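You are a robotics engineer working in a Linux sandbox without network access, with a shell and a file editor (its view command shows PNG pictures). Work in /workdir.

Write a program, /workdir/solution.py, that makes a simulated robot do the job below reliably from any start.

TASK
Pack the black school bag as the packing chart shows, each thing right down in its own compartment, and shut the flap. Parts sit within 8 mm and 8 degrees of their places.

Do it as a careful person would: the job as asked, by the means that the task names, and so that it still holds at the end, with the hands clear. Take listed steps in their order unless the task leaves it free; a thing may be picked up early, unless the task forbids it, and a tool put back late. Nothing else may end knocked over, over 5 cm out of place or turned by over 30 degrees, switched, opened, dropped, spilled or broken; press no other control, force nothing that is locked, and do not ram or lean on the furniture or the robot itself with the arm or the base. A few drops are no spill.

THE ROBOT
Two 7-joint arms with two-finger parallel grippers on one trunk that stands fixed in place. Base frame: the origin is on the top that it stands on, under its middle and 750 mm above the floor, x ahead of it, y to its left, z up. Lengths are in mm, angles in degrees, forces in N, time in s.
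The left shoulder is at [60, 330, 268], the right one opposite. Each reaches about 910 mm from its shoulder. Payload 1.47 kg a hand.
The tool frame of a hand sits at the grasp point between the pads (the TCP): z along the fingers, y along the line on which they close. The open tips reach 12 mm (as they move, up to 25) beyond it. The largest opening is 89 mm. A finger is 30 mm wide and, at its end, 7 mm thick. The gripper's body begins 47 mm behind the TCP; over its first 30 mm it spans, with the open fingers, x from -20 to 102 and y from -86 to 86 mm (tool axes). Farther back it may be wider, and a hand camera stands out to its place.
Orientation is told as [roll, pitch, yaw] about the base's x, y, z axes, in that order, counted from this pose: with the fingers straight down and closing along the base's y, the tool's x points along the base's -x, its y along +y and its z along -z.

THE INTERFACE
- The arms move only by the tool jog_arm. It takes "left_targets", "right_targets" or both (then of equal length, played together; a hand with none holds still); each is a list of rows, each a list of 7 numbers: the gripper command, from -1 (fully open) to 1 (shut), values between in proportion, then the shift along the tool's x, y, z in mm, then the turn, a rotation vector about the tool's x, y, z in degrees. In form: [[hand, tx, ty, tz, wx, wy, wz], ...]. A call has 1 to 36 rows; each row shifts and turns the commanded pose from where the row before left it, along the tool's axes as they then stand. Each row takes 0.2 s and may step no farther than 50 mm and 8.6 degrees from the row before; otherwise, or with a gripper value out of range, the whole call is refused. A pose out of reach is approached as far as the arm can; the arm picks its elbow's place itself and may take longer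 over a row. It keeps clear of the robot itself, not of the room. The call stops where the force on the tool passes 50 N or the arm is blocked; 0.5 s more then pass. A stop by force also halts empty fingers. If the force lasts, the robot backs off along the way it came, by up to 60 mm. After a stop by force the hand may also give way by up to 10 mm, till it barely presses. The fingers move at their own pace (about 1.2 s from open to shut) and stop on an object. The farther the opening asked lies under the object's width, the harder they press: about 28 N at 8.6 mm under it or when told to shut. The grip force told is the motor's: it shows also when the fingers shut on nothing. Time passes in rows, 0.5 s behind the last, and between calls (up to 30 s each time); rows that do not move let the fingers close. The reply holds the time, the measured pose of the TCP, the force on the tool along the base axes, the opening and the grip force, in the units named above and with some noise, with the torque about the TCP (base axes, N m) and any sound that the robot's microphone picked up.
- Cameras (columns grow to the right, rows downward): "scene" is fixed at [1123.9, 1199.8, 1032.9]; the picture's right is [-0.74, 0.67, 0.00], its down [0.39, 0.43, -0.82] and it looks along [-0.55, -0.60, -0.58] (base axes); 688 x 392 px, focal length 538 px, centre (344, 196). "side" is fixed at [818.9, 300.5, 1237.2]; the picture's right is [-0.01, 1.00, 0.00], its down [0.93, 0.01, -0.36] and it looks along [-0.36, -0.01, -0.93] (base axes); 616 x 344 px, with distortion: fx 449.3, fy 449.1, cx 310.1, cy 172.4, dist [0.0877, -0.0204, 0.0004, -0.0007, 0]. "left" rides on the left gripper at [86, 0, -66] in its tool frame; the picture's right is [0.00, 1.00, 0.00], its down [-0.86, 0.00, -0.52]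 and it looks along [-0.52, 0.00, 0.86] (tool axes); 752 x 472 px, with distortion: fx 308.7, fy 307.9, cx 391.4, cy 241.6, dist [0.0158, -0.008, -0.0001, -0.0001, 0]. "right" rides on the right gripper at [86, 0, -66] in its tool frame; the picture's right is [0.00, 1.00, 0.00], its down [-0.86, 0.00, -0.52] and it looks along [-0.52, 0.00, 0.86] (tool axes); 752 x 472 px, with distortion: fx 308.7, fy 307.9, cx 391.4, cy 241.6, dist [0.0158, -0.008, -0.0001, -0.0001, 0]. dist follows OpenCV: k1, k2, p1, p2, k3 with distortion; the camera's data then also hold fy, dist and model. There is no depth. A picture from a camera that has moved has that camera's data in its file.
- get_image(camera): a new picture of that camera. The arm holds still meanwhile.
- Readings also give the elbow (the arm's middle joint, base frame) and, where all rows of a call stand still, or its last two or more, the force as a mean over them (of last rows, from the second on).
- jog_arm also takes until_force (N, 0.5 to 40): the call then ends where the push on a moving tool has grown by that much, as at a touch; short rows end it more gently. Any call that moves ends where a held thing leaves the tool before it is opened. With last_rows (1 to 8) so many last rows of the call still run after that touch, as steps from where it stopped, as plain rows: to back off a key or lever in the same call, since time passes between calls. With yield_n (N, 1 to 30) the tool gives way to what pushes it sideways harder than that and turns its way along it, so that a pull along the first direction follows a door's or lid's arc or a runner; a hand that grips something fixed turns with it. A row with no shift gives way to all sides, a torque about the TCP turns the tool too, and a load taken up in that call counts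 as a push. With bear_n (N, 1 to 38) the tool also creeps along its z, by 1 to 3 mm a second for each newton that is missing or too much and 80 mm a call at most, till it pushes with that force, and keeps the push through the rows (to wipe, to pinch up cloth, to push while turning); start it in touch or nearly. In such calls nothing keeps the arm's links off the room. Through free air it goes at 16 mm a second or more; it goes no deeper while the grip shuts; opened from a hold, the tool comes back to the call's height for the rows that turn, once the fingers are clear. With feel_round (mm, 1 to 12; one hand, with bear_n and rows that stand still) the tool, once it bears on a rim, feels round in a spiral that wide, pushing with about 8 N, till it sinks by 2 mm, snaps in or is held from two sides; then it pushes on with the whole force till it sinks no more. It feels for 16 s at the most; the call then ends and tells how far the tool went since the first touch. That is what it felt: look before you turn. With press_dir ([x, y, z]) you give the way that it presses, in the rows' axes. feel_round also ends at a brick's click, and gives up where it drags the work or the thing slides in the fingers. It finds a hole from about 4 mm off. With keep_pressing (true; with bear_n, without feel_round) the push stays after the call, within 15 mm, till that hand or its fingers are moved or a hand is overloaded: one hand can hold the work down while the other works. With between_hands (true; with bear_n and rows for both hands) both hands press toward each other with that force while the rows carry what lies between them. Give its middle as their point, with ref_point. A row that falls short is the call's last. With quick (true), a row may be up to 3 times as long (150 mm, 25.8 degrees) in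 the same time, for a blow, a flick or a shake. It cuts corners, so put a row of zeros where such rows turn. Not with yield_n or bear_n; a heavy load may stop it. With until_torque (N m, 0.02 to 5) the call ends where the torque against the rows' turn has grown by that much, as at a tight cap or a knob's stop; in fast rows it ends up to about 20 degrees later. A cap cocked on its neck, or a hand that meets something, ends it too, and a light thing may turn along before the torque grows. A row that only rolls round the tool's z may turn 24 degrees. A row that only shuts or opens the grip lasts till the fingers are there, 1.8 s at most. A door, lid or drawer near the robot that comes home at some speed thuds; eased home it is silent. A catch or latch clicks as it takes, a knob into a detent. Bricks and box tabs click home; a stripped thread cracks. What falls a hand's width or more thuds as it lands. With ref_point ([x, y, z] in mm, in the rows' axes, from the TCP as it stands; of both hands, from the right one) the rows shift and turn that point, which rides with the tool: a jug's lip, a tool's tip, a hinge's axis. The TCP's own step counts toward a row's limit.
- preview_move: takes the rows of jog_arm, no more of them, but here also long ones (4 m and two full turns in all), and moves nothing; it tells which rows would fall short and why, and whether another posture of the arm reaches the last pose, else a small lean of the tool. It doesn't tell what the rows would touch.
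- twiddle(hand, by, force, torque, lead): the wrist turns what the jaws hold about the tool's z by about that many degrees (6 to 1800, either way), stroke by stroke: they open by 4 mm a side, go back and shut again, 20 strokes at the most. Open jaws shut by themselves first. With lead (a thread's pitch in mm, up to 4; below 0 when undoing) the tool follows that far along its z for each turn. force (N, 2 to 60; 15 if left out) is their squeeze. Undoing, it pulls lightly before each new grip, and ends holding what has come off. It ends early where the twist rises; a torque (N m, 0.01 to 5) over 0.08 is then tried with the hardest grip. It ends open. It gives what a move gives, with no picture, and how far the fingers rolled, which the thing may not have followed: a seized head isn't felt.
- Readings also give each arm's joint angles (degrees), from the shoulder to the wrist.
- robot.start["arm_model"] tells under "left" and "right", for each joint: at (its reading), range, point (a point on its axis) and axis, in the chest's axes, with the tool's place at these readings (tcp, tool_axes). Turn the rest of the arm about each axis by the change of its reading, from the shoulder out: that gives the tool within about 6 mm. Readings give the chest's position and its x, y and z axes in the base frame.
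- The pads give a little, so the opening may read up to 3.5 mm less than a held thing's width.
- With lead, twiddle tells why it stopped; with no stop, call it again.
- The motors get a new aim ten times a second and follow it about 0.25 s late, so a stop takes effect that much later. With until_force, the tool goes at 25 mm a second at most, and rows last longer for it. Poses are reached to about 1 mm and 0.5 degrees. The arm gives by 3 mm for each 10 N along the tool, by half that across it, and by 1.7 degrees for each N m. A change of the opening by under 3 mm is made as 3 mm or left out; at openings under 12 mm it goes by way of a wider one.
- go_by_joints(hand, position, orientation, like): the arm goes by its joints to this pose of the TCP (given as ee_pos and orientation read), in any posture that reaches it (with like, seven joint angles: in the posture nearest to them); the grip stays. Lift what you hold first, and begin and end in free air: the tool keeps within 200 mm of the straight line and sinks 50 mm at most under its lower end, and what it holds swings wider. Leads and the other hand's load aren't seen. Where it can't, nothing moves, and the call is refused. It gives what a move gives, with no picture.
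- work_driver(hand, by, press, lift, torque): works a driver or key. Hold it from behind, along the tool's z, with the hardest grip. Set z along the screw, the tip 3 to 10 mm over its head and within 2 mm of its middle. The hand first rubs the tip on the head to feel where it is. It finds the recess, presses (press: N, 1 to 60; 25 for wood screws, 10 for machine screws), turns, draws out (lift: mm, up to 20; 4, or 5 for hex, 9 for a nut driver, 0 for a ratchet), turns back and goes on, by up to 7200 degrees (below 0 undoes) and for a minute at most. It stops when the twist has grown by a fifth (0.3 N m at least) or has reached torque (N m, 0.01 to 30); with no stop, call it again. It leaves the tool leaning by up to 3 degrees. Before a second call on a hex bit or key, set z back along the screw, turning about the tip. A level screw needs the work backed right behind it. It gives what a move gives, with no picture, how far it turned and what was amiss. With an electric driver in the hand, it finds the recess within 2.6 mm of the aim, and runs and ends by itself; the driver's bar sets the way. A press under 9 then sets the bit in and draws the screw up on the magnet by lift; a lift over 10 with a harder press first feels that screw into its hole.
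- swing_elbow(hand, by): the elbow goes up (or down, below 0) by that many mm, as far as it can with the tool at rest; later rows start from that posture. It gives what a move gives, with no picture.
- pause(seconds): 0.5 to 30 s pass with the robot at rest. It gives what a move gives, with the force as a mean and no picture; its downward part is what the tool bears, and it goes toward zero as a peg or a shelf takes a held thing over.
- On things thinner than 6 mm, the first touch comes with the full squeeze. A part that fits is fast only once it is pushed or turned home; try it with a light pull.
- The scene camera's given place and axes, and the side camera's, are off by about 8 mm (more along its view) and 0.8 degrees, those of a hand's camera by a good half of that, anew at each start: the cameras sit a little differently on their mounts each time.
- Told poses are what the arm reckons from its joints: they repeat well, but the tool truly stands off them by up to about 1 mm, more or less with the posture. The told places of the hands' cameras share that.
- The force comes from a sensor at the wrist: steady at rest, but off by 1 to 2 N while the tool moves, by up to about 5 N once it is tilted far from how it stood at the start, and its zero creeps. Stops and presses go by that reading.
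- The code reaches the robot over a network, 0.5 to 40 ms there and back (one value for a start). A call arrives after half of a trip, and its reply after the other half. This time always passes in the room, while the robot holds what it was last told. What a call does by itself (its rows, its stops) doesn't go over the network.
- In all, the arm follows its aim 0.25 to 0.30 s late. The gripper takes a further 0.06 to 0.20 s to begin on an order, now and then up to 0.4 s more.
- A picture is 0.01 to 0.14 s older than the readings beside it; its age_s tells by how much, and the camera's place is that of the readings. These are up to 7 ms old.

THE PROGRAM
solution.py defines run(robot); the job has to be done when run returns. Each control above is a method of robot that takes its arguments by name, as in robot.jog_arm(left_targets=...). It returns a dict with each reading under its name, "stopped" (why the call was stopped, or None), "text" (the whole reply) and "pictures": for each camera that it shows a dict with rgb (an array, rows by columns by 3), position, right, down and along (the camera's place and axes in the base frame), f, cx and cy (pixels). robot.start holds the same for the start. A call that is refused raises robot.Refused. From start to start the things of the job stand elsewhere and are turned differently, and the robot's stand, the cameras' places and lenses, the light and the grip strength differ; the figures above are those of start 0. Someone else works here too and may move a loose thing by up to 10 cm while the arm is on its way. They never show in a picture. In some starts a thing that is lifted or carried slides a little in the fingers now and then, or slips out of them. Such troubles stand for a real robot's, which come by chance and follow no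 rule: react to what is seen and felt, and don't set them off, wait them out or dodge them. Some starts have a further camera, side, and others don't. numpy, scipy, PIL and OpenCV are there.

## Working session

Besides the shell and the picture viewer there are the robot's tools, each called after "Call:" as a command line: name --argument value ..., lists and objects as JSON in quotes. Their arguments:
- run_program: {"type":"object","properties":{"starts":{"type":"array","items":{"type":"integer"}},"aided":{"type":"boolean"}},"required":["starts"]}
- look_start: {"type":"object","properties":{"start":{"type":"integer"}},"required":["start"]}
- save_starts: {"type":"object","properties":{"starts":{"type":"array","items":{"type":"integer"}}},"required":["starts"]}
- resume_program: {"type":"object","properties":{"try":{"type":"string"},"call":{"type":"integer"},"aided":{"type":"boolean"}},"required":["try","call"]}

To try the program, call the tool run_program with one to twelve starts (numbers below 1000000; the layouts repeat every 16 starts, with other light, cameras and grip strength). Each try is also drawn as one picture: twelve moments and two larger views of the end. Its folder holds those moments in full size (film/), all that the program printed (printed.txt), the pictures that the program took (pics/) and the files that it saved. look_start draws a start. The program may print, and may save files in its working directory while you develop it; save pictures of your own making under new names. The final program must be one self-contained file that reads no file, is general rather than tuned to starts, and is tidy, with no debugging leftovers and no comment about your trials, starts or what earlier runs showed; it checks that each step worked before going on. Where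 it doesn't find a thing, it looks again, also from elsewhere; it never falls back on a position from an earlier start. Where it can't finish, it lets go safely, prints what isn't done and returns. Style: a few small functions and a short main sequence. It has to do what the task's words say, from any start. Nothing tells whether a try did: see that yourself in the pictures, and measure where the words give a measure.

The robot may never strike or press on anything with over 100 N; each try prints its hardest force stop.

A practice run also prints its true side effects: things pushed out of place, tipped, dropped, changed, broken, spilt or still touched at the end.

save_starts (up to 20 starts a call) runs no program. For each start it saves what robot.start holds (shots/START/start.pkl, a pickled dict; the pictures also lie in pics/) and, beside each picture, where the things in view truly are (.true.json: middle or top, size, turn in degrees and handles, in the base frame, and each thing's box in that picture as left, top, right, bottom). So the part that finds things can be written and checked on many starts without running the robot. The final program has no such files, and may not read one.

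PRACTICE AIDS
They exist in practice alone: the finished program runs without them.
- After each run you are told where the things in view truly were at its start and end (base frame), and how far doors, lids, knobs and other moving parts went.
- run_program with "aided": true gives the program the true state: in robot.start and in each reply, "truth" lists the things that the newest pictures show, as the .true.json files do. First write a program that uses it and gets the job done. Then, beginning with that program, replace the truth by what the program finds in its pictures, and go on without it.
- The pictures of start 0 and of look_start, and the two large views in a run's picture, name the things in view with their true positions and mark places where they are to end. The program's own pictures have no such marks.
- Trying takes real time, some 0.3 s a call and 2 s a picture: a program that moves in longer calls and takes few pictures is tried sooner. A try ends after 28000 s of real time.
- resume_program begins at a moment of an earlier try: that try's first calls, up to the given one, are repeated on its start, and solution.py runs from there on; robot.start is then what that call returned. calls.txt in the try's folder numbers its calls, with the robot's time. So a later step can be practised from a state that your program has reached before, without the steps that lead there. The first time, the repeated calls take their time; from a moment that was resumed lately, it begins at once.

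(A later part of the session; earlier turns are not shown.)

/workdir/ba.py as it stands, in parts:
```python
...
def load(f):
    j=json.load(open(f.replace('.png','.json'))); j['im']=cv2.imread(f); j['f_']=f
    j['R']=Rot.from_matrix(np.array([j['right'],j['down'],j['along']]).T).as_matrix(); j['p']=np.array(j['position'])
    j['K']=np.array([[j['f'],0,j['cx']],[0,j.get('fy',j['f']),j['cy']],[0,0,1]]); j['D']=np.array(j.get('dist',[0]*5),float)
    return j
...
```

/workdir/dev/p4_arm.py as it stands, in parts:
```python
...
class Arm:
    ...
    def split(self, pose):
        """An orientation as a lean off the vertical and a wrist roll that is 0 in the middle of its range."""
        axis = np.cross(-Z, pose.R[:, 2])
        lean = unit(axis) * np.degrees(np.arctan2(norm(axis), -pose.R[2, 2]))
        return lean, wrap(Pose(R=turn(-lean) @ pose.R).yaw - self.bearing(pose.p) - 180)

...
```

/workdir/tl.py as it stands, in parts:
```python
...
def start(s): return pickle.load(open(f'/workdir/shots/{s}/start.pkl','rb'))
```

```bash
cd /workdir; cat dev/p5_job.py dev/dbg.py
```

```text
# ---------------------------------------------------------------- the job

CARRY_HEIGHT = 200.0        # of the bottom of a carried thing
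GRIP_DEPTH = 20.0
HELD = np.array([0.5, 5, 5, 3, 0.3, 0.3])
UNMOVED = np.array([1, 1, 0.01, 0.01, 0.01, 0.3])


class Scene:
    """The arms and what is known of the things on the desk."""

    def __init__(self, robot):
        self.robot = robot
        self.left, self.right = Arm(robot, "left"), Arm(robot, "right")
        self.bag, self.items = make_bag(), make_items()
        self.flap = Flap(self.bag)
        self.things = [self.bag, self.flap] + self.items

    def other(self, arm):
        return self.right if arm is self.left else self.left

    def obstacles(self, arm, but=None):
        other = self.other(arm)
        known = [thing.solids() for thing in self.things if thing.pose and thing is not but]
        return np.vstack([ROOM, other.links(other.q), other.hand(), *known])

    def picture(self, arm):
        other = self.other(arm)
        blockers = np.vstack([solids(arm.pose, hand_boxes(arm.gap)[:-1], 2.0), other.hand(), other.links(other.q)])
        return REC(self, arm, View(self.robot.get_image(camera=arm.side)["pictures"][arm.side], arm.mount, blockers))

    def enter(self, arm, routes, but=None):
        """Swing to the start of the first route (poses and a tag) that leaves ample room, or else the most."""
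        obstacles, options = self.obstacles(arm, but), []
        for route in routes:
            poses = arm.path(route[0][0], route[0], 50, 12)
            for q in arm.postures(poses[0]):
                room = arm.room_along(q, poses, obstacles)
                if room > 0:
                    options.append((min(room, arm.room_swinging(q, self.obstacles(arm))), q, route))
            if any(option[0] > 20 for option in options):
                break
        for room, q, route in sorted(options, key=lambda option: -min(option[0], 35))[:3]:
            LOG('enter', arm.side, round(room), q.round(), len(options))
            if room > 3 and arm.swing(route[0][0], q):
                return route
        raise Trouble(f"the {arm.side} arm finds no free way")

    def look(self, arm, target, azimuth, elevation, distance):
        """A picture of the target from about that side."""
        changes = product((0, 40), (0, 12), (0, 15, -15, 35, -35))
        self.enter(arm, [([viewpoint(target, azimuth + a, elevation + e, distance + d)], None) for d, e, a in changes])
        return self.picture(arm)

    def watch(self, arm):
        """Put this hand where it sees the bag's mouth and leaves it free for the other."""
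        return self.look(arm, self.bag.pose @ (10, 0, 215), self.bag.pose.yaw - 48 * arm.sense, 28, 330)


def survey(scene):
    """Find the bag, and calibrate both hand cameras on it."""
    bag = scene.bag
    GUESS(scene, scene.things)
    for arm in (scene.left, scene.right):
        arm.move(arm.aim.at_height(max(400, arm.aim.p[2])))
    views = []
    for arm, sides in ((scene.left, ((-90, 82), (0, 70), (90, 75))), (scene.right, ((-90, 70), (-20, 78), (90, 88)))):
        for azimuth, elevation in sides:
            views.append(scene.look(arm, bag.pose @ (20, -30 * arm.sense, 120), bag.pose.yaw + azimuth, elevation, 290))
            line_up(views[-1], bag, scene.things)
        scene.watch(arm)
    fit(views, {bag: ON_TABLE}, scene.things, calibrate=True)
    LOG('bag', SHOW(bag), [round(support([v], bag, scene.things), 2) for v in views], scene.left.mount.step, scene.right.mount.step)


def grips(item):
    """Tool poses, in the frame of an upright thing, that hold it by its top."""
    tips = Z * (item.size[2] / 2 - GRIP_DEPTH)
    for lean, yaw in product((0, 14, -14, 27, -27), (0, 180, 90, -90) if item.round else (-90, 90)):
        yield hand_pose(tips, yaw, lean) @ Pose(-Z * tip_reach(item.width))


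def aloft(item, pose):
    return pose.at_height(CARRY_HEIGHT + item.size[2] / 2)


def release_height(scene, arm, item, grip):
    """How far over its place the thing has to be let go, for the fingers to stay clear."""
    hand = scene.bag.pose @ item.place @ grip
    obstacles = scene.obstacles(arm, item)
    return next((h for h in range(0, 90) if clearance(solids(hand.raised(h), hand_boxes(item.width + 7)), obstacles) > 2.5), 90)


def measure(scene, views, item):
    sweep(views, item, scene.things, grid((3, 1.5), (3, 1.5), 0, 0, 0, (2, 1)))
    fit(views, {item: STANDING}, scene.things)
    score = support(views[-1:], item, scene.things)
    LOG('measure', item.name, SHOW(item), round(score, 2))
    return score


def pick(scene, arm, item):
    """Take the thing by its top and lift it; gives the tool's pose in its frame."""
    def routes():
        place = scene.bag.pose @ item.place
        for grip in grips(item):
            yield [item.pose.raised(110) @ grip, item.pose @ grip, aloft(item, item.pose) @ grip, aloft(item, place) @ grip,
                   place.raised(release_height(scene, arm, item, grip)) @ grip], grip
    arm.open_to(FULL_GAP)
    front = scene.look(arm, item.pose @ (Z * item.size[2] / 2), item.pose.yaw, 68, 250)
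    GUESS(scene, [item])
    measure(scene, [front], item)
    _, grip = scene.enter(arm, routes(), item)
    views = [front, scene.picture(arm)]
    if GUESS(scene, [item]):
        raise Trouble(f"the {item.name} was moved")
    measure(scene, views, item)
    arm.open_to(item.width + 20)
    if not (arm.move((item.pose @ grip).raised(GRIP_DEPTH + 10)) and arm.feel(item.pose @ grip)):
        arm.move(arm.aim.raised(100))
        raise Trouble(f"the fingers met something over the {item.name}")
    arm.open_to(0)
    grip = item.pose.inv() @ arm.pose
    if not holds(arm, item):
        arm.open_to(item.width + 20)
        arm.move(arm.aim.raised(100))
        raise Trouble(f"the fingers missed the {item.name}")
    carry(arm, item, grip, item.pose.raised(60), step=15)
    carry(arm, item, grip, aloft(item, item.pose))
    return grip


def holds(arm, item):
    return abs(arm.gap + 1.5 - item.width) < 4 and arm.gap > 1.5


def carry(arm, item, grip, goal, **options):
    reached = arm.move(goal @ grip, **options)
    item.pose = arm.pose @ grip.inv()
    if not holds(arm, item):
        arm.open_to(FULL_GAP)
        arm.move(arm.aim.at_height(400))
        raise Trouble(f"the {item.name} slipped out of the fingers")
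    return reached


def regard(scene, arm, item, grip):
    """See anew where the bag stands and how the thing hangs in the fingers."""
    views = [scene.picture(scene.other(arm)), scene.picture(arm)]
    item.pose = arm.pose @ grip.inv()
    sweep(views, item, scene.things, grid(0, (24, 2), (20, 2), (15, 1.5), 0, 0))
    fit(views, {item: HELD, scene.bag: UNMOVED}, scene.things)
    LOG('regard', item.name, 'slide', (arm.pose @ grip.inv()).step_to(item.pose), 'off', (scene.bag.pose @ item.place).step_to(item.pose),
        'bag', SHOW(scene.bag), [round(support([v], t, scene.things), 2) for t in (item, scene.bag) for v in views])
    return item.pose.inv() @ arm.pose


def insert(scene, arm, item, grip):
    """Lower the held thing into its compartment and let go."""
    def place():
        return scene.bag.pose @ item.place
    entry = 136 + item.size[2] / 2
    for attempt in range(4):
        carry(arm, item, grip, aloft(item, place()))
        grip = regard(scene, arm, item, grip)
        carry(arm, item, grip, aloft(item, place()).raised(-10))
        ok = carry(arm, item, grip, place().at_height(entry), step=5, until_force=5)
        if ok:
            grip = regard(scene, arm, item, grip)
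            height = release_height(scene, arm, item, grip)
            ok = carry(arm, item, grip, place().at_height(entry - 8), step=3, until_force=5)
            ok = ok and carry(arm, item, grip, place().at_height(entry - 40), step=2.5, until_force=5)
            ok = ok and carry(arm, item, grip, place().raised(height or -2), step=5, until_force=5)
            LOG('inserted', ok, height, place().step_to(item.pose))
            if place().step_to(item.pose)[2] < height + 5:
                break
        LOG('BLOCKED', place().step_to(item.pose))
        scene.picture(scene.other(arm))
        carry(arm, item, grip, aloft(item, item.pose), step=10)
    arm.open_to(item.width + 7)
    arm.move(arm.aim.raised(40), step=10)
    arm.move(arm.aim.at_height(330))
    arm.open_to(FULL_GAP)
    item.pose = place()
    views = [scene.picture(scene.other(arm)), scene.picture(arm)]
    sweep(views, item, scene.things, grid((4, 1), (6, 1), (20, 2), 0, 0, 0))
    fit(views, {item: FREE, scene.bag: UNMOVED}, scene.things)
    LOG('seated', item.name, place().step_to(item.pose), [round(support([v], item, scene.things), 2) for v in views], TRUE(scene, item))


def stand_up(scene, arm, item):
    """Take a lying thing by one end and stand it on the other."""
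    def routes():
        for (lean, side, end), yaw in product(product((40, 30, 20), (1, -1), (1, -1)), (0, 180, 45, -45, 90, -90, 135, -135)):
            lying = item.pose @ Pose(R=turn(X * 90 * (1 - end)))
            up = np.sign(lying.R[2, 0])
            fingers = -np.sin(np.radians(lean)) * Z - np.cos(np.radians(lean)) * up * X
            closing = side * up * Y
            grip = Pose(Z * (item.size[2] / 2 - 26) - up * X * 3, np.array([np.cross(closing, fingers), closing, fingers]).T) @ Pose(-Z * tip_reach(item.size[1]))
            standing = Pose((*item.pose.p[:2], 4 + item.size[2] / 2), turn(Z * yaw))
            poses = [lying.raised(130) @ grip, lying @ grip, lying.raised(150) @ grip, standing.raised(60) @ grip, standing @ grip]
            poses.append(poses[-1] @ Pose(-Z * 60))
            if abs(wrap(yaw)) < 50 and min(clearance(solids(p, hand_boxes(75)), scene.obstacles(arm, item)) for p in arm.path(poses[0], poses)) > 3:
                yield poses, (lying.inv() @ item.pose, grip, standing, (lean, side, end, yaw))
    arm.open_to(FULL_GAP)
    views = [scene.look(arm, item.pose.p, azimuth, 75, 280) for azimuth in (0, 90)]
    GUESS(scene, [item])
    sweep(views, item, scene.things, grid(0, (10, 1.5), (10, 1.5), (4, 1), 0, 0))
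    fit(views, {item: FREE}, scene.things)
    LOG('lying', SHOW(item), support(views, item, scene.things))
    _, (flip, grip, standing, tag) = scene.enter(arm, routes(), item)
    LOG('stand', tag)
    scene.picture(arm)
    if GUESS(scene, [item]):
        raise Trouble(f"the {item.name} was moved")
    item.pose = item.pose @ flip.inv()
    arm.open_to(75)
    if not (arm.move((item.pose @ grip).raised(45)) and arm.feel(item.pose @ grip)):
        arm.move(arm.aim.raised(100))
        raise Trouble(f"the fingers met something over the {item.name}")
    arm.open_to(0)
    item.width = item.size[1]
    try:
        carry(arm, item, grip, item.pose.raised(150), step=20)
        carry(arm, item, grip, standing.raised(60))
        views = [scene.picture(arm)]
        sweep(views, item, scene.things, grid((20, 2), 0, (20, 2), 0, (15, 1.5), 0))
        fit(views, {item: HELD[[1, 0, 2, 4, 3, 5]]}, scene.things)
        LOG('held', (arm.pose @ grip.inv()).step_to(item.pose), support(views, item, scene.things))
        grip = item.pose.inv() @ arm.pose
        carry(arm, item, grip, standing.raised(12))
        carry(arm, item, grip, standing.raised(-8), step=2, until_force=3)
    finally:
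        item.width = item.size[0]
    LOG('stood', SHOW(item))
    arm.open_to(75)
    arm.move(arm.aim @ Pose(-Z * 60), step=20)
    arm.move(arm.aim.raised(100))
    item.pose = standing


def pack(scene, item):
    GUESS(scene, [item])
    arm = scene.left if item.pose.p[1] > scene.bag.pose.p[1] else scene.right
    scene.watch(scene.other(arm))
    if abs(item.pose.R[2, 2]) < 0.9:
        stand_up(scene, arm, item)
    insert(scene, arm, item, pick(scene, arm, item))


def shut_flap(scene):
    """Take the flap's right edge loosely between the fingers and lead it down."""
    arm = scene.right

    def hand(angle, out, yaw, lean):
        hinge = scene.bag.pose @ Pose((-59, 0, 177), turn(-Y * angle))
        return Pose(hinge @ (90, -152 - out, 0), (scene.bag.pose @ hand_pose((0, 0, 0), yaw, lean)).R)

    def routes():
        for yaw, lean in ((90, -45), (-90, 45), (90, -58), (-90, 58)):
            poses = [hand(150, 45, yaw, lean).raised(120), hand(150, 45, yaw, lean)] + [hand(a, 0, yaw, lean) for a in range(150, 24, -25)]
            yield poses + [hand(25, 50, yaw, lean)], (yaw, lean)
    scene.watch(scene.left)
    arm.open_to(FULL_GAP)
    poses, tag = scene.enter(arm, routes(), scene.flap)
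    LOG('flap', tag)
    arm.move(poses[1])
    arm.move(*poses[2:-1], step=8, until_force=10)
    arm.move(poses[-1], step=10)
    arm.move(arm.aim.raised(100))
    scene.picture(scene.left)


def run(robot):
    try:
        main(Scene(Spy(robot)))
    finally:
        DUMP()


def main(scene):
    survey(scene)
    for item in scene.items:
        for attempt in range(3):
            try:
                pack(scene, item)
                break
            except Trouble as trouble:
                print(trouble)
                scene.picture(scene.left), scene.picture(scene.right), scene.robot.get_image(camera="scene")
    shut_flap(scene)

import pickle, time, re
np.set_printoptions(precision=1, suppress=True, linewidth=200)
class Spy:
    def __init__(s, r): s.r, s.start, s.Refused, s.truth, s.n = r, r.start, r.Refused, {t['name']: t for t in r.start.get('truth', [])}, 0
    def __getattr__(s, name):
        def f(**kw):
            rep = getattr(s.r, name)(**kw); s.n += 1
            s.seen = rep.get('truth', [])
            for t in rep.get('truth', []):
                o = s.truth.get(t['name']); s.truth[t['name']] = t
                if o and t['name'] != getattr(s, 'busy', '') and (np.linalg.norm(np.subtract(o['centre'], t['centre'])) > 3 or abs(o.get('yaw', 0) - t.get('yaw', 0)) > 2):
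                    print('  T', s.n, t['name'], o['centre'], o.get('yaw'), o.get('tilt'), '->', t['centre'], t.get('yaw'), t.get('tilt'))
            if name != 'get_image' and 'time' in rep:
                sides = [h for h in ('left', 'right') if h + '_targets' in kw or kw.get('hand') == h]
                extra = {k: v for k, v in rep.items() if not k.startswith(('left', 'right', 'chest')) and k not in ('text', 'time', 'truth', 'pictures', 'stops so far') and not k.startswith('stopped in') and v}
                lines = [l for l in rep['text'].split('\n') if not l.startswith(('left_', 'right_', 'chest', 'time', 'left j', 'right j', 'stop'))]
                if lines: extra = str(extra) + str(lines)
                print(f'  [{s.n}] {rep["time"]} {name}', *[f'{h[0].upper()} {rep[h + "_ee_pos"]} {rep[h + "_orientation"]} F{rep[h + "_contact_force"]} gap {rep[h + "_finger_gap"]}/{rep[h + "_finger_force"]} q{[round(a) for a in rep[h + "_joint angles"]]}' for h in sides], extra or '')
            return rep
        return f
def tpose(t): return Pose(t['centre'], turn(Z * (t['yaw'] - 90)))
np.set_printoptions(precision=2, suppress=True, linewidth=200)
NAMES={'red dictionary':'red dictionary','pencil tin':'small pencil tin','teal flask':'small teal flask','document case':'frosted document case'}
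def tpose(t):
    if 'bag' in t['name']: return Pose([*t['centre'][:2],0],turn(Z*(t['yaw']-90)))
    if t.get('tilt',0)>60: return Pose(t['centre'],turn(Z*(t['yaw']-180))@np.array([[0,0,1],[-1,0,0],[0,-1,0]]).T)
    return Pose(t['centre'],turn(Z*((t['yaw'])%180-90)))
def LOG(*a): print(*a)
def SHOW(t): return f"{t.pose.p} {turn_of(t.pose.R)}"
def TRUE(scene,t):
    x=scene.robot.truth.get(NAMES.get(t.name,t.name)); return x and (x['centre'],x['yaw'],x['tilt'])
def GUESS(scene,things):
    moved=False
    for t in things:
        x=scene.robot.truth.get(NAMES.get(t.name,t.name))
        if x and t.name!='flap':
            p=tpose(x)
            if t.pose is None or norm(p.p-t.pose.p)>6:
                if t.pose is not None: print('GUESS moved',t.name,SHOW(t),x['centre'],x['yaw'],x['tilt']); moved=True
                t.pose=p
    return moved

import inspect
RECS=[]
def REC(scene,arm,v):
    st=[f.function for f in inspect.stack()[1:6]]
    RECS.append(dict(call=scene.robot.n,side=arm.side,stack=st,blockers=v.blockers,told=(v.told.p,v.told.R),tool=(arm.pose.p,arm.pose.R),gap=arm.gap,
        other=(scene.other(arm).pose.p,scene.other(arm).pose.R),poses={t.name:(t.pose.p,t.pose.R) for t in scene.things if t.pose},truth=scene.robot.seen,mount=arm.mount))
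    return v
def DUMP():
    for r in RECS: r['mount']=(r['mount'].step,r['mount'].information)
    pickle.dump(RECS,open('recs.pkl','wb')); RECS.clear()
```

View /workdir/start0/pics/000_scene.png

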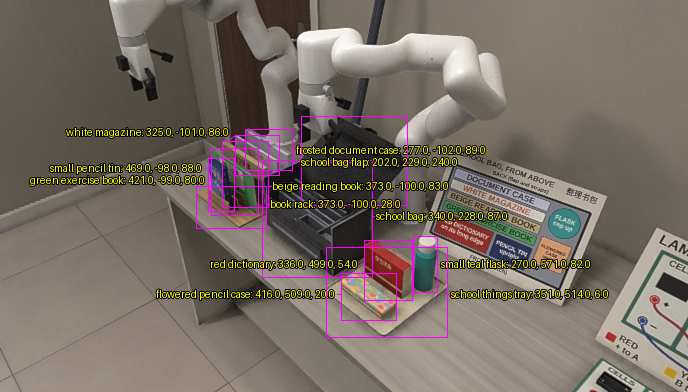

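View /workdir/runs/010_start1/film.png

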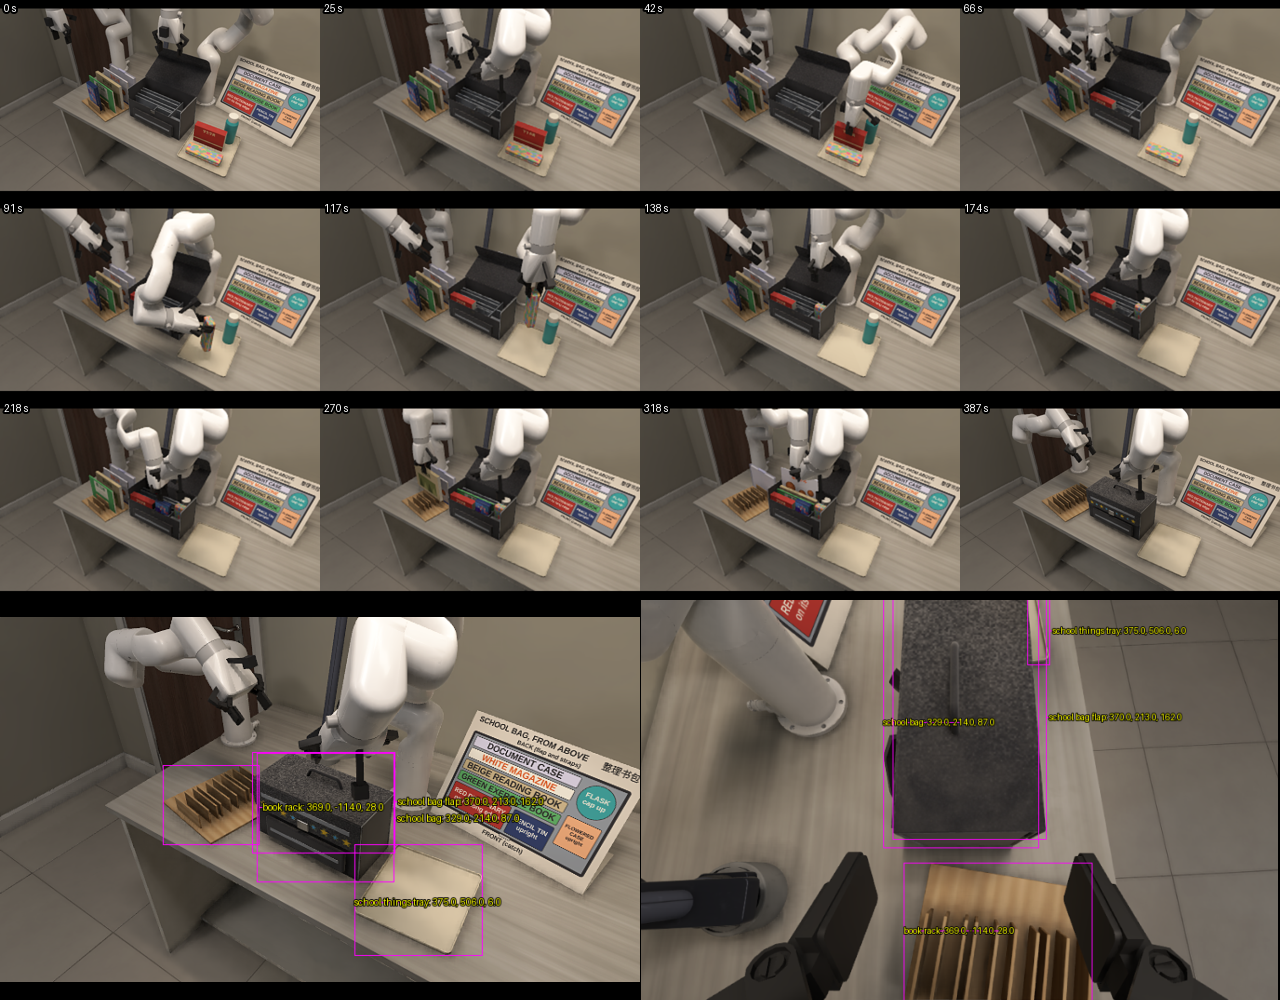

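```bash
cd /workdir; cat vt.py mont.py tl.py; ls shots/2 shots/2/pics runs/010_start1 runs/010_start1/pics | head -150; cat shots/2/pics/*scene.true.json
```

```text
# dev helpers for vision tests
import glob,json,time,pickle,sys
for f in ('p1_geo','p2_models','p3_vision'): exec(open(f'/workdir/dev/{f}.py').read())
from mont import mont
np.set_printoptions(precision=2,suppress=True,linewidth=200)
CAM=Pose([86,0,-66],Rotation.from_matrix(np.array([[0,1,0],[-.857,0,-.515],[-.515,0,.857]]).T).as_matrix())
def pic(f):
    j=json.load(open(f.replace('.png','.json'))); j['rgb']=cv2.imread(f)[...,::-1].copy(); return j
def view(f,mount,gap=89):
    v=View(pic(f),mount,None); v.blockers=solids(v.told@CAM.inv(),hand_boxes(gap)[:-1],2.0); v.file=f; return v
def draw(v,things,others=None,scale=2,gam=.7):
    im=cv2.resize((255*(v.rgb[...,::-1]/255.)**gam).astype(np.uint8),None,fx=scale,fy=scale,interpolation=cv2.INTER_CUBIC)
    for t in things:
        o=Outline(v,t,others or things,3); m,tr=o.misses(1.)
        for a,mi,w in zip(o.at,m,tr):
            cv2.circle(im,tuple(int(x) for x in ((a+.5)*scale-.5)*16),18,(0,255,0) if abs(mi)<1 and w>.4 else (0,0,255),-1,cv2.LINE_AA,4)
    return im
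NAMES={'red dictionary':'red dictionary','pencil tin':'small pencil tin','teal flask':'small teal flask','document case':'frosted document case'}
def tpose(t):
    if 'bag' in t['name']: return Pose([*t['centre'][:2],0],turn(Z*(t['yaw']-90)))
    if t.get('tilt',0)>60: return Pose(t['centre'],turn(Z*(t['yaw']-180))@np.array([[0,0,1],[-1,0,0],[0,-1,0]]).T)
    return Pose(t['centre'],turn(Z*(t['yaw']-90)))
def show(p): return f"{p.p} {turn_of(p.R)}"
def per_edge(sets,spread=1.5):
    """sets: list of (views, thing, others); prints the offset that each edge wants"""
    acc={}
    for V,t,al in sets:
        e=t.edges; perp=e[:,:3]-e[:,3:6]*(e[:,:3]*e[:,3:6]).sum(1,keepdims=True)
        keys=[tuple(np.round(np.r_[p,n],1)+0.) for p,n in zip(perp,e[:,6:12])]
        for v in V:
            o=Outline(v,t,al,2*spread+1); m,tr=o.misses(spread)
            for i,J,a,w in zip(o.index,o.by_thing[:,:3],m,tr): acc.setdefault(keys[i],[]).append(np.r_[J,a,w])
    for k,r in acc.items():
        r=np.array(r); J,m,tr=r[:,:3],r[:,3],r[:,4]; d=np.zeros(3)
        for sc in (2,1.5,1,.7,.5,.5):
            w=tr/(1+((m-J@d)/sc)**2)**2; H=J.T@(J*w[:,None])+.3*np.eye(3); d=np.linalg.solve(H,J.T@(w*m))
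        print(np.array(k[:3]),np.array(k[3:]).astype(int),'n',len(r),'inl %.2f'%((tr*(abs(m-J@d)<.7)).mean()),'d',d,'sd',np.diag(np.linalg.inv(H))**.5*.7)
import sys,cv2,numpy as np
def mont(ims,out,cols=2,gam=1.0,scale=1.0,labels=None):
    L=[]
    for i,f in enumerate(ims):
        im=cv2.imread(f) if isinstance(f,str) else f
        im=(255*(im/255.)**gam).astype(np.uint8)
        if scale!=1: im=cv2.resize(im,None,fx=scale,fy=scale,interpolation=cv2.INTER_CUBIC if scale>1 else cv2.INTER_AREA)
        lab=labels[i] if labels else (f.split('/')[-1] if isinstance(f,str) else str(i))
        cv2.putText(im,lab,(5,18),0,.55,(0,255,255),1,cv2.LINE_AA); L.append(im)
    h=max(i.shape[0] for i in L);w=max(i.shape[1] for i in L)
    rows=-(-len(L)//cols); M=np.zeros((rows*h,cols*w,3),np.uint8)
    for k,i in enumerate(L): M[k//cols*h:k//cols*h+i.shape[0],k%cols*w:k%cols*w+i.shape[1]]=i
    cv2.imwrite(out,M)
if __name__=='__main__':
    mont(sys.argv[5:],sys.argv[1],int(sys.argv[2]),float(sys.argv[3]),float(sys.argv[4]))
import json,glob,pickle,numpy as np
def truth(s):
    T={}
    for f in sorted(glob.glob(f'/workdir/shots/{s}/pics/*.true.json')):
        for t in json.load(open(f))['things']: T.setdefault(t['name'],t)
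    return T
def start(s): return pickle.load(open(f'/workdir/shots/{s}/start.pkl','rb'))
runs/010_start1:
calls.txt
film
film.png
pics
printed.txt
recs.pkl
solution.py

runs/010_start1/pics:
000_left.json
000_left.png
000_right.json
000_right.png
000_scene.json
000_scene.png
000_side.json
000_side.png
004_left.json
004_left.png
007_left.json
007_left.png
009_left.json
009_left.png
012_left.json
012_left.png
015_right.json
015_right.png
017_right.json
017_right.png
020_right.json
020_right.png
022_right.json
022_right.png
024_right.json
024_right.png
028_left.json
028_left.png
031_left.json
031_left.png
041_right.json
041_right.png
042_left.json
042_left.png
045_right.json
045_right.png
046_left.json
046_left.png
057_right.json
057_right.png
058_left.json
058_left.png
060_right.json
060_right.png
064_left.json
064_left.png
066_left.json
066_left.png
069_left.json
069_left.png
078_left.json
078_left.png
088_left.json
088_left.png
090_left.json
090_left.png
100_right.json
100_right.png
101_left.json
101_left.png
104_right.json
104_right.png
105_left.json
105_left.png
115_right.json
115_right.png
116_left.json
116_left.png
119_right.json
119_right.png
122_left.json
122_left.png
124_left.json
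124_left.png
134_right.json
134_right.png
135_left.json
135_left.png
138_right.json
138_right.png
139_left.json
139_left.png
148_right.json
148_right.png
149_left.json
149_left.png
152_left.json
152_left.png
155_right.json
155_right.png
157_right.json
157_right.png
166_left.json
166_left.png
167_right.json
167_right.png
171_left.json
171_left.png
172_right.json
172_right.png
175_left.json
175_left.png
178_left.json
178_left.png
179_right.json
179_right.png
183_left.json
183_left.png
184_right.json
184_right.png
193_left.json
193_left.png
194_right.json
194_right.png
196_left.json
196_left.png
199_right.json
199_right.png
201_right.json
201_right.png
210_left.json
210_left.png
211_right.json
211_right.png
215_left.json
215_left.png
216_right.json
216_right.png
225_left.json
225_left.png
226_right.json
226_right.png
228_left.json
228_left.png
231_right.json
231_right.png
233_right.json
233_right.png
242_left.json
242_left.png
{"time_s": 0.0, "things": [{"name": "school bag", "centre": [463.0, 211.0, 97.0], "size": [310.0, 189.0, 174.0], "yaw": 85.0, "tilt": 64, "foot_top_z": [-26.0, 221.0], "box": [234, 155, 402, 301]}, {"name": "frosted document case", "centre": [296.0, -112.0, 89.0], "size": [228.0, 18.0, 162.0], "yaw": 74.0, "tilt": 0, "foot_top_z": [8.0, 170.0], "box": [234, 113, 287, 169]}, {"name": "white magazine", "centre": [343.0, -125.0, 86.0], "size": [226.0, 7.0, 156.0], "yaw": 74.0, "tilt": 0, "foot_top_z": [8.0, 164.0], "box": [221, 121, 270, 181]}, {"name": "beige reading book", "centre": [389.0, -138.0, 83.0], "size": [226.0, 17.0, 150.0], "yaw": 74.0, "tilt": 0, "foot_top_z": [8.0, 158.0], "box": [204, 128, 256, 200]}, {"name": "green exercise book", "centre": [435.0, -151.0, 80.0], "size": [226.0, 7.0, 144.0], "yaw": 74.0, "tilt": 0, "foot_top_z": [8.0, 152.0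], "box": [190, 136, 240, 213]}, {"name": "red dictionary", "centre": [407.0, 500.0, 54.0], "size": [140.0, 32.0, 100.0], "yaw": 87.0, "tilt": 0, "foot_top_z": [4.0, 104.0], "box": [411, 244, 483, 313]}, {"name": "small pencil tin", "centre": [481.0, -163.0, 88.0], "size": [82.0, 24.0, 160.0], "yaw": 74.0, "tilt": 0, "foot_top_z": [8.0, 168.0], "box": [182, 147, 214, 212]}, {"name": "small teal flask", "centre": [347.0, 577.0, 82.0], "size": [55.0, 55.0, 156.0], "yaw": 87.0, "tilt": 0, "foot_top_z": [4.0, 160.0], "box": [477, 233, 510, 300]}, {"name": "flowered pencil case", "centre": [488.0, 505.0, 20.0], "size": [54.0, 32.0, 158.0], "yaw": 177.0, "tilt": 90, "foot_top_z": [4.0, 36.0], "box": [391, 287, 469, 344]}, {"name": "school bag flap", "centre": [265.0, 228.0, 41.0], "handles": [[189.0, 234.0, 70.0]], "moves": "turns", "axis": [-0.08, -1.0, 0.0], "pivot": [356.0, 220.0, 84.0], "now": 149.9, "shut_open": [0.0, 150.0], "box": [301, 162, 438, 237]}, {"name": "book rack", "centre": [389.0, -138.0, 28.0], "size": [250.0, 250.0, 55.0], "yaw": 74.0, "tilt": 0, "foot_top_z": [0.0, 55.0], "box": [174, 178, 258, 235]}, {"name": "school things tray", "centre": [423.0, 515.0, 6.0], "size": [220.0, 250.0, 11.0], "yaw": 87.0, "tilt": 0, "foot_top_z": [0.0, 11.0], "box": [373, 249, 514, 367]}]}
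```

```bash
cd /workdir; python - <<'E'
import pickle,glob
for s in (1,):
    R=pickle.load(open(f'runs/010_start{s}/recs.pkl','rb'))
    F=sorted(f for f in glob.glob(f'runs/010_start{s}/pics/*.png') if '000_' not in f and 'scene' not in f)
    print(len(R),len(F))
    for r,f in zip(R,F): print(f.split('/')[-1],r['stack'][1:4],end=' | ')
import tl
print(tl.start(0)['arm_model']['left']['range'])
E
python mont.py v/a.png 2 0.8 1 runs/010_start1/pics/{004_left,009_left,015_right,020_right,028_left,064_left}.png
```

```text
94 94
004_left.png ['look', 'survey', 'main'] | 007_left.png ['look', 'survey', 'main'] | 009_left.png ['look', 'survey', 'main'] | 012_left.png ['look', 'watch', 'survey'] | 015_right.png ['look', 'survey', 'main'] | 017_right.png ['look', 'survey', 'main'] | 020_right.png ['look', 'survey', 'main'] | 022_right.png ['look', 'watch', 'survey'] | 024_right.png ['look', 'watch', 'pack'] | 028_left.png ['look', 'pick', 'pack'] | 031_left.png ['pick', 'pack', 'main'] | 041_right.png ['regard', 'insert', 'pack'] | 042_left.png ['regard', 'insert', 'pack'] | 045_right.png ['regard', 'insert', 'pack'] | 046_left.png ['regard', 'insert', 'pack'] | 057_right.png ['insert', 'pack', 'main'] | 058_left.png ['insert', 'pack', 'main'] | 060_right.png ['look', 'watch', 'pack'] | 064_left.png ['look', 'stand_up', 'pack'] | 066_left.png ['look', 'stand_up', 'pack'] | 069_left.png ['stand_up', 'pack', 'main'] | 078_left.png ['stand_up', 'pack', 'main'] | 088_left.png ['look', 'pick', 'pack'] | 090_left.png ['pick', 'pack', 'main'] | 100_right.png ['regard', 'insert', 'pack'] | 101_left.png ['regard', 'insert', 'pack'] | 104_right.png ['regard', 'insert', 'pack'] | 105_left.png ['regard', 'insert', 'pack'] | 115_right.png ['insert', 'pack', 'main'] | 116_left.png ['insert',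 'pack', 'main'] | 119_right.png ['look', 'watch', 'pack'] | 122_left.png ['look', 'pick', 'pack'] | 124_left.png ['pick', 'pack', 'main'] | 134_right.png ['regard', 'insert', 'pack'] | 135_left.png ['regard', 'insert', 'pack'] | 138_right.png ['regard', 'insert', 'pack'] | 139_left.png ['regard', 'insert', 'pack'] | 148_right.png ['insert', 'pack', 'main'] | 149_left.png ['insert', 'pack', 'main'] | 152_left.png ['look', 'watch', 'pack'] | 155_right.png ['look', 'pick', 'pack'] | 157_right.png ['pick', 'pack', 'main'] | 166_left.png ['regard', 'insert', 'pack'] | 167_right.png ['regard', 'insert', 'pack'] | 171_left.png ['regard', 'insert', 'pack'] | 172_right.png ['regard', 'insert', 'pack'] | 175_left.png ['insert', 'pack', 'main'] | 178_left.png ['regard', 'insert', 'pack'] | 179_right.png ['regard', 'insert', 'pack'] | 183_left.png ['regard', 'insert', 'pack'] | 184_right.png ['regard', 'insert', 'pack'] | 193_left.png ['insert', 'pack', 'main'] | 194_right.png ['insert', 'pack', 'main'] | 196_left.png ['look', 'watch', 'pack'] | 199_right.png ['look', 'pick', 'pack'] | 201_right.png ['pick', 'pack', 'main'] | 210_left.png ['regard', 'insert', 'pack'] | 211_right.png ['regard', 'insert', 'pack'] | 215_left.png ['regard', 'insert', 'pack'] | 216_right.png ['regard', 'insert', 'pack'] | 225_left.png ['insert', 'pack', 'main'] | 226_right.png ['insert', 'pack', 'main'] | 228_left.png ['look', 'watch', 'pack'] | 231_right.png ['look', 'pick', 'pack'] | 233_right.png ['pick', 'pack', 'main'] | 242_left.png ['regard', 'insert', 'pack'] | 243_right.png ['regard', 'insert', 'pack'] | 246_left.png ['regard', 'insert', 'pack'] | 247_right.png ['regard', 'insert', 'pack'] | 256_left.png ['insert', 'pack', 'main'] | 257_right.png ['insert', 'pack', 'main'] | 259_left.png ['look',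 'watch', 'pack'] | 262_right.png ['look', 'pick', 'pack'] | 264_right.png ['pick', 'pack', 'main'] | 273_left.png ['regard', 'insert', 'pack'] | 274_right.png ['regard', 'insert', 'pack'] | 277_left.png ['regard', 'insert', 'pack'] | 278_right.png ['regard', 'insert', 'pack'] | 287_left.png ['insert', 'pack', 'main'] | 288_right.png ['insert', 'pack', 'main'] | 290_left.png ['look', 'watch', 'pack'] | 293_right.png ['look', 'pick', 'pack'] | 296_right.png ['pick', 'pack', 'main'] | 304_left.png ['regard', 'insert', 'pack'] | 305_right.png ['regard', 'insert', 'pack'] | 308_left.png ['insert', 'pack', 'main'] | 311_left.png ['regard', 'insert', 'pack'] | 312_right.png ['regard', 'insert', 'pack'] | 316_left.png ['regard', 'insert', 'pack'] | 317_right.png ['regard', 'insert', 'pack'] | 325_left.png ['insert', 'pack', 'main'] | 326_right.png ['insert', 'pack', 'main'] | 328_left.png ['look', 'watch', 'shut_flap'] | 336_left.png ['shut_flap', 'main', 'run'] | [[-175.0, 175.0], [-116.0, 118.0], [-175.0, 175.0], [-3.0, 181.0], [-175.0, 175.0], [-95.0, 178.0], [-175.0, 175.0]]
```

View /workdir/v/a.png

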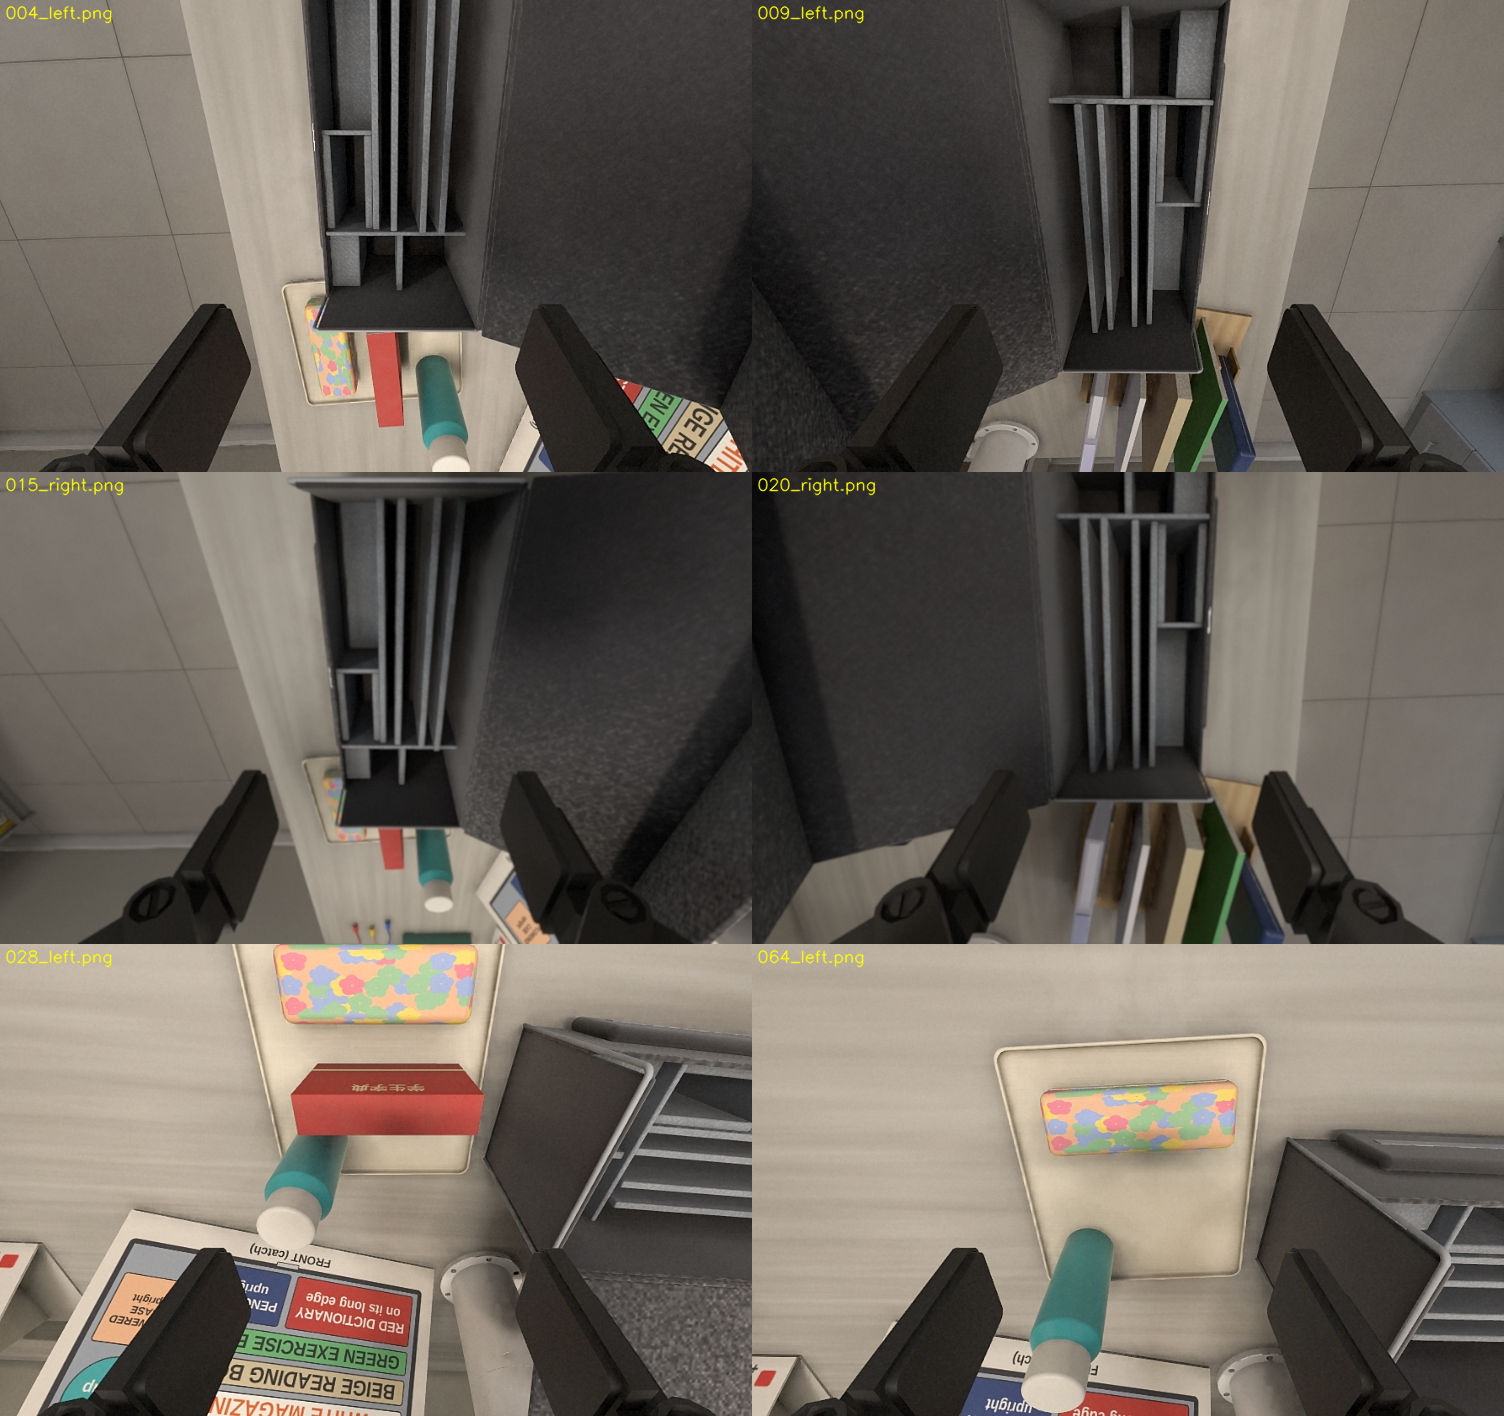

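```bash
cd /workdir; python mont.py v/a.png 2 0.8 1 runs/010_start1/pics/{155_right,157_right,231_right,233_right,242_left,243_right}.png; grep -n "stand\|stood\|held\|lying\|flowered" runs/010_start{1,3}/printed.txt | cut -c1-220
```

```text
runs/010_start1/printed.txt:64:lying [441.57 503.27  20.44] [ 70.71 -69.22  71.34] 0.7989439872949691
runs/010_start1/printed.txt:67:stand (20, 1, -1, -45)
runs/010_start1/printed.txt:72:  T 61 flowered pencil case [442.0, 503.0, 20.0] -177.0 90 -> [441.0, 504.0, 170.0] -177.0 90
runs/010_start1/printed.txt:74:  T 62 flowered pencil case [441.0, 504.0, 170.0] -177.0 90 -> [441.0, 505.0, 143.0] -134.0 1
runs/010_start1/printed.txt:76:held [-0.83  0.05 -3.3  -0.15 -0.2  -0.  ] 0.8225082422284705
runs/010_start1/printed.txt:77:  T 64 flowered pencil case [441.0, 505.0, 143.0] -134.0 1 -> [441.0, 503.0, 99.0] -134.0 0
runs/010_start1/printed.txt:79:  T 65 flowered pencil case [441.0, 503.0, 99.0] -134.0 0 -> [441.0, 504.0, 83.0] -134.0 0
runs/010_start1/printed.txt:81:stood [440.91 503.15  80.55] [ -0.08   0.03 -45.19]
runs/010_start1/printed.txt:88:measure flowered pencil case [441.25 504.4   82.61] [ -0.05  -0.   -45.52] 0.86
runs/010_start1/printed.txt:91:measure flowered pencil case [441.73 503.59  82.58] [ -0.12  -0.01 -45.43] 0.82
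runs/010_start1/printed.txt:96:  T 78 flowered pencil case [441.0, 504.0, 83.0] -136.0 0 -> [441.0, 504.0, 143.0] -135.0 0
runs/010_start1/printed.txt:98:  T 79 flowered pencil case [441.0, 504.0, 143.0] -135.0 0 -> [441.0, 503.0, 279.0] -135.0 0
runs/010_start1/printed.txt:100:  T 80 flowered pencil case [441.0, 503.0, 279.0] -135.0 0 -> [365.0, 331.0, 279.0] -93.0 0
runs/010_start1/printed.txt:102:regard flowered pencil case slide [ 0.05  2.33 -1.64 -2.55 -0.23  0.04] off [  0.55   1.14 192.24  -2.46  -0.3    0.35] bag [328.61 214.99  -0.  ] [-0.   -0.   -2.85] [np.float64(0.69), np
runs/010_start1/printed.txt:103:  T 83 flowered pencil case [365.0, 331.0, 279.0] -93.0 0 -> [365.0, 330.0, 270.0] -93.0 3
runs/010_start1/printed.txt:105:  T 84 flowered pencil case [365.0, 330.0, 270.0] -93.0 3 -> [364.0, 330.0, 217.0] -93.0 3
runs/010_start1/printed.txt:107:regard flowered pencil case slide [ 0.24 -2.1   0.81 -0.16 -0.22  0.01] off [  0.66  -2.32 130.63  -0.22  -0.01  -0.04] bag [327.6  215.39   0.  ] [-0.   -0.   -2.94] [np.float64(0.78), np
runs/010_start1/printed.txt:108:  T 87 flowered pencil case [364.0, 330.0, 217.0] -93.0 3 -> [363.0, 333.0, 208.0] -93.0 3
runs/010_start1/printed.txt:110:  T 88 flowered pencil case [363.0, 333.0, 208.0] -93.0 3 -> [363.0, 333.0, 175.0] -93.0 3
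runs/010_start1/printed.txt:112:  T 89 flowered pencil case [363.0, 333.0, 175.0] -93.0 3 -> [364.0, 333.0, 86.0] -93.0 3
runs/010_start1/printed.txt:115:  T 90 flowered pencil case [364.0, 333.0, 86.0] -93.0 3 -> [362.0, 337.0, 85.0] -92.0 0
runs/010_start1/printed.txt:120:seated flowered pencil case [-1.91  2.6   0.02 -0.7   0.06 -0.35] [np.float64(0.73), np.float64(0.54)] ([362.0, 337.0, 85.0], -92.0, 0)
runs/010_start3/printed.txt:64:lying [416.6  523.74  16.07] [ 73.82 -65.65  74.21] 0.6734701402244765
runs/010_start3/printed.txt:67:stand (40, -1, -1, 0)
runs/010_start3/printed.txt:72:  T 61 flowered pencil case [416.0, 525.0, 20.0] -173.0 90 -> [417.0, 524.0, 170.0] -173.0 90
runs/010_start3/printed.txt:74:  T 62 flowered pencil case [417.0, 524.0, 170.0] -173.0 90 -> [419.0, 524.0, 143.0] -90.0 0
runs/010_start3/printed.txt:76:held [-4.04  0.03  2.11 -0.   -0.79  0.  ] 0.5577852556546564
runs/010_start3/printed.txt:77:  T 64 flowered pencil case [419.0, 524.0, 143.0] -90.0 0 -> [424.0, 524.0, 94.0] -90.0 1
runs/010_start3/printed.txt:79:  T 65 flowered pencil case [424.0, 524.0, 94.0] -90.0 1 -> [424.0, 524.0, 83.0] -90.0 1
runs/010_start3/printed.txt:81:stood [417.33 523.67  85.04] [-0.    0.01 -0.1 ]
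runs/010_start3/printed.txt:88:measure flowered pencil case [416.31 523.61  83.01] [0.23 0.03 2.39] 0.62
runs/010_start3/printed.txt:91:measure flowered pencil case [420.19 522.53  82.9 ] [0.08 0.03 5.36] 0.36
runs/010_start3/printed.txt:95:  T 77 flowered pencil case [422.0, 524.0, 83.0] -90.0 0 -> [420.0, 525.0, 83.0] -85.0 0
runs/010_start3/printed.txt:97:  T 78 flowered pencil case [420.0, 525.0, 83.0] -85.0 0 -> [419.0, 525.0, 143.0] -85.0 0
runs/010_start3/printed.txt:99:  T 79 flowered pencil case [419.0, 525.0, 143.0] -85.0 0 -> [419.0, 525.0, 278.0] -85.0 0
runs/010_start3/printed.txt:101:  T 80 flowered pencil case [419.0, 525.0, 278.0] -85.0 0 -> [389.0, 325.0, 279.0] -95.0 0
runs/010_start3/printed.txt:103:regard flowered pencil case slide [-0.04  0.48 -0.18  0.12  0.13  0.03] off [ -0.76  -0.83 193.91  -0.1    0.26   0.08] bag [348.66 208.16  -0.  ] [ 0.   -0.   -5.49] [np.float64(0.66), np
runs/010_start3/printed.txt:104:  T 83 flowered pencil case [389.0, 325.0, 279.0] -95.0 0 -> [390.0, 326.0, 270.0] -95.0 0
runs/010_start3/printed.txt:106:  T 84 flowered pencil case [390.0, 326.0, 270.0] -95.0 0 -> [390.0, 326.0, 216.0] -95.0 0
runs/010_start3/printed.txt:108:regard flowered pencil case slide [-0.12 -0.01  0.56  0.77  0.07  0.04] off [  0.25  -1.59 131.07   0.67   0.33   0.01] bag [348.83 209.72  -0.  ] [ 0.   -0.   -5.38] [np.float64(0.77), np
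runs/010_start3/printed.txt:109:  T 87 flowered pencil case [390.0, 326.0, 215.0] -95.0 0 -> [391.0, 328.0, 208.0] -95.0 1
runs/010_start3/printed.txt:111:  T 88 flowered pencil case [391.0, 328.0, 208.0] -95.0 1 -> [390.0, 327.0, 175.0] -95.0 1
runs/010_start3/printed.txt:113:  T 89 flowered pencil case [390.0, 327.0, 175.0] -95.0 1 -> [391.0, 327.0, 85.0] -95.0 1
runs/010_start3/printed.txt:120:seated flowered pencil case [ 0.68 -1.15 -0.08  0.06  0.44  0.07] [np.float64(0.72), np.float64(0.64)] ([391.0, 326.0, 85.0], -95.0, 0)
```

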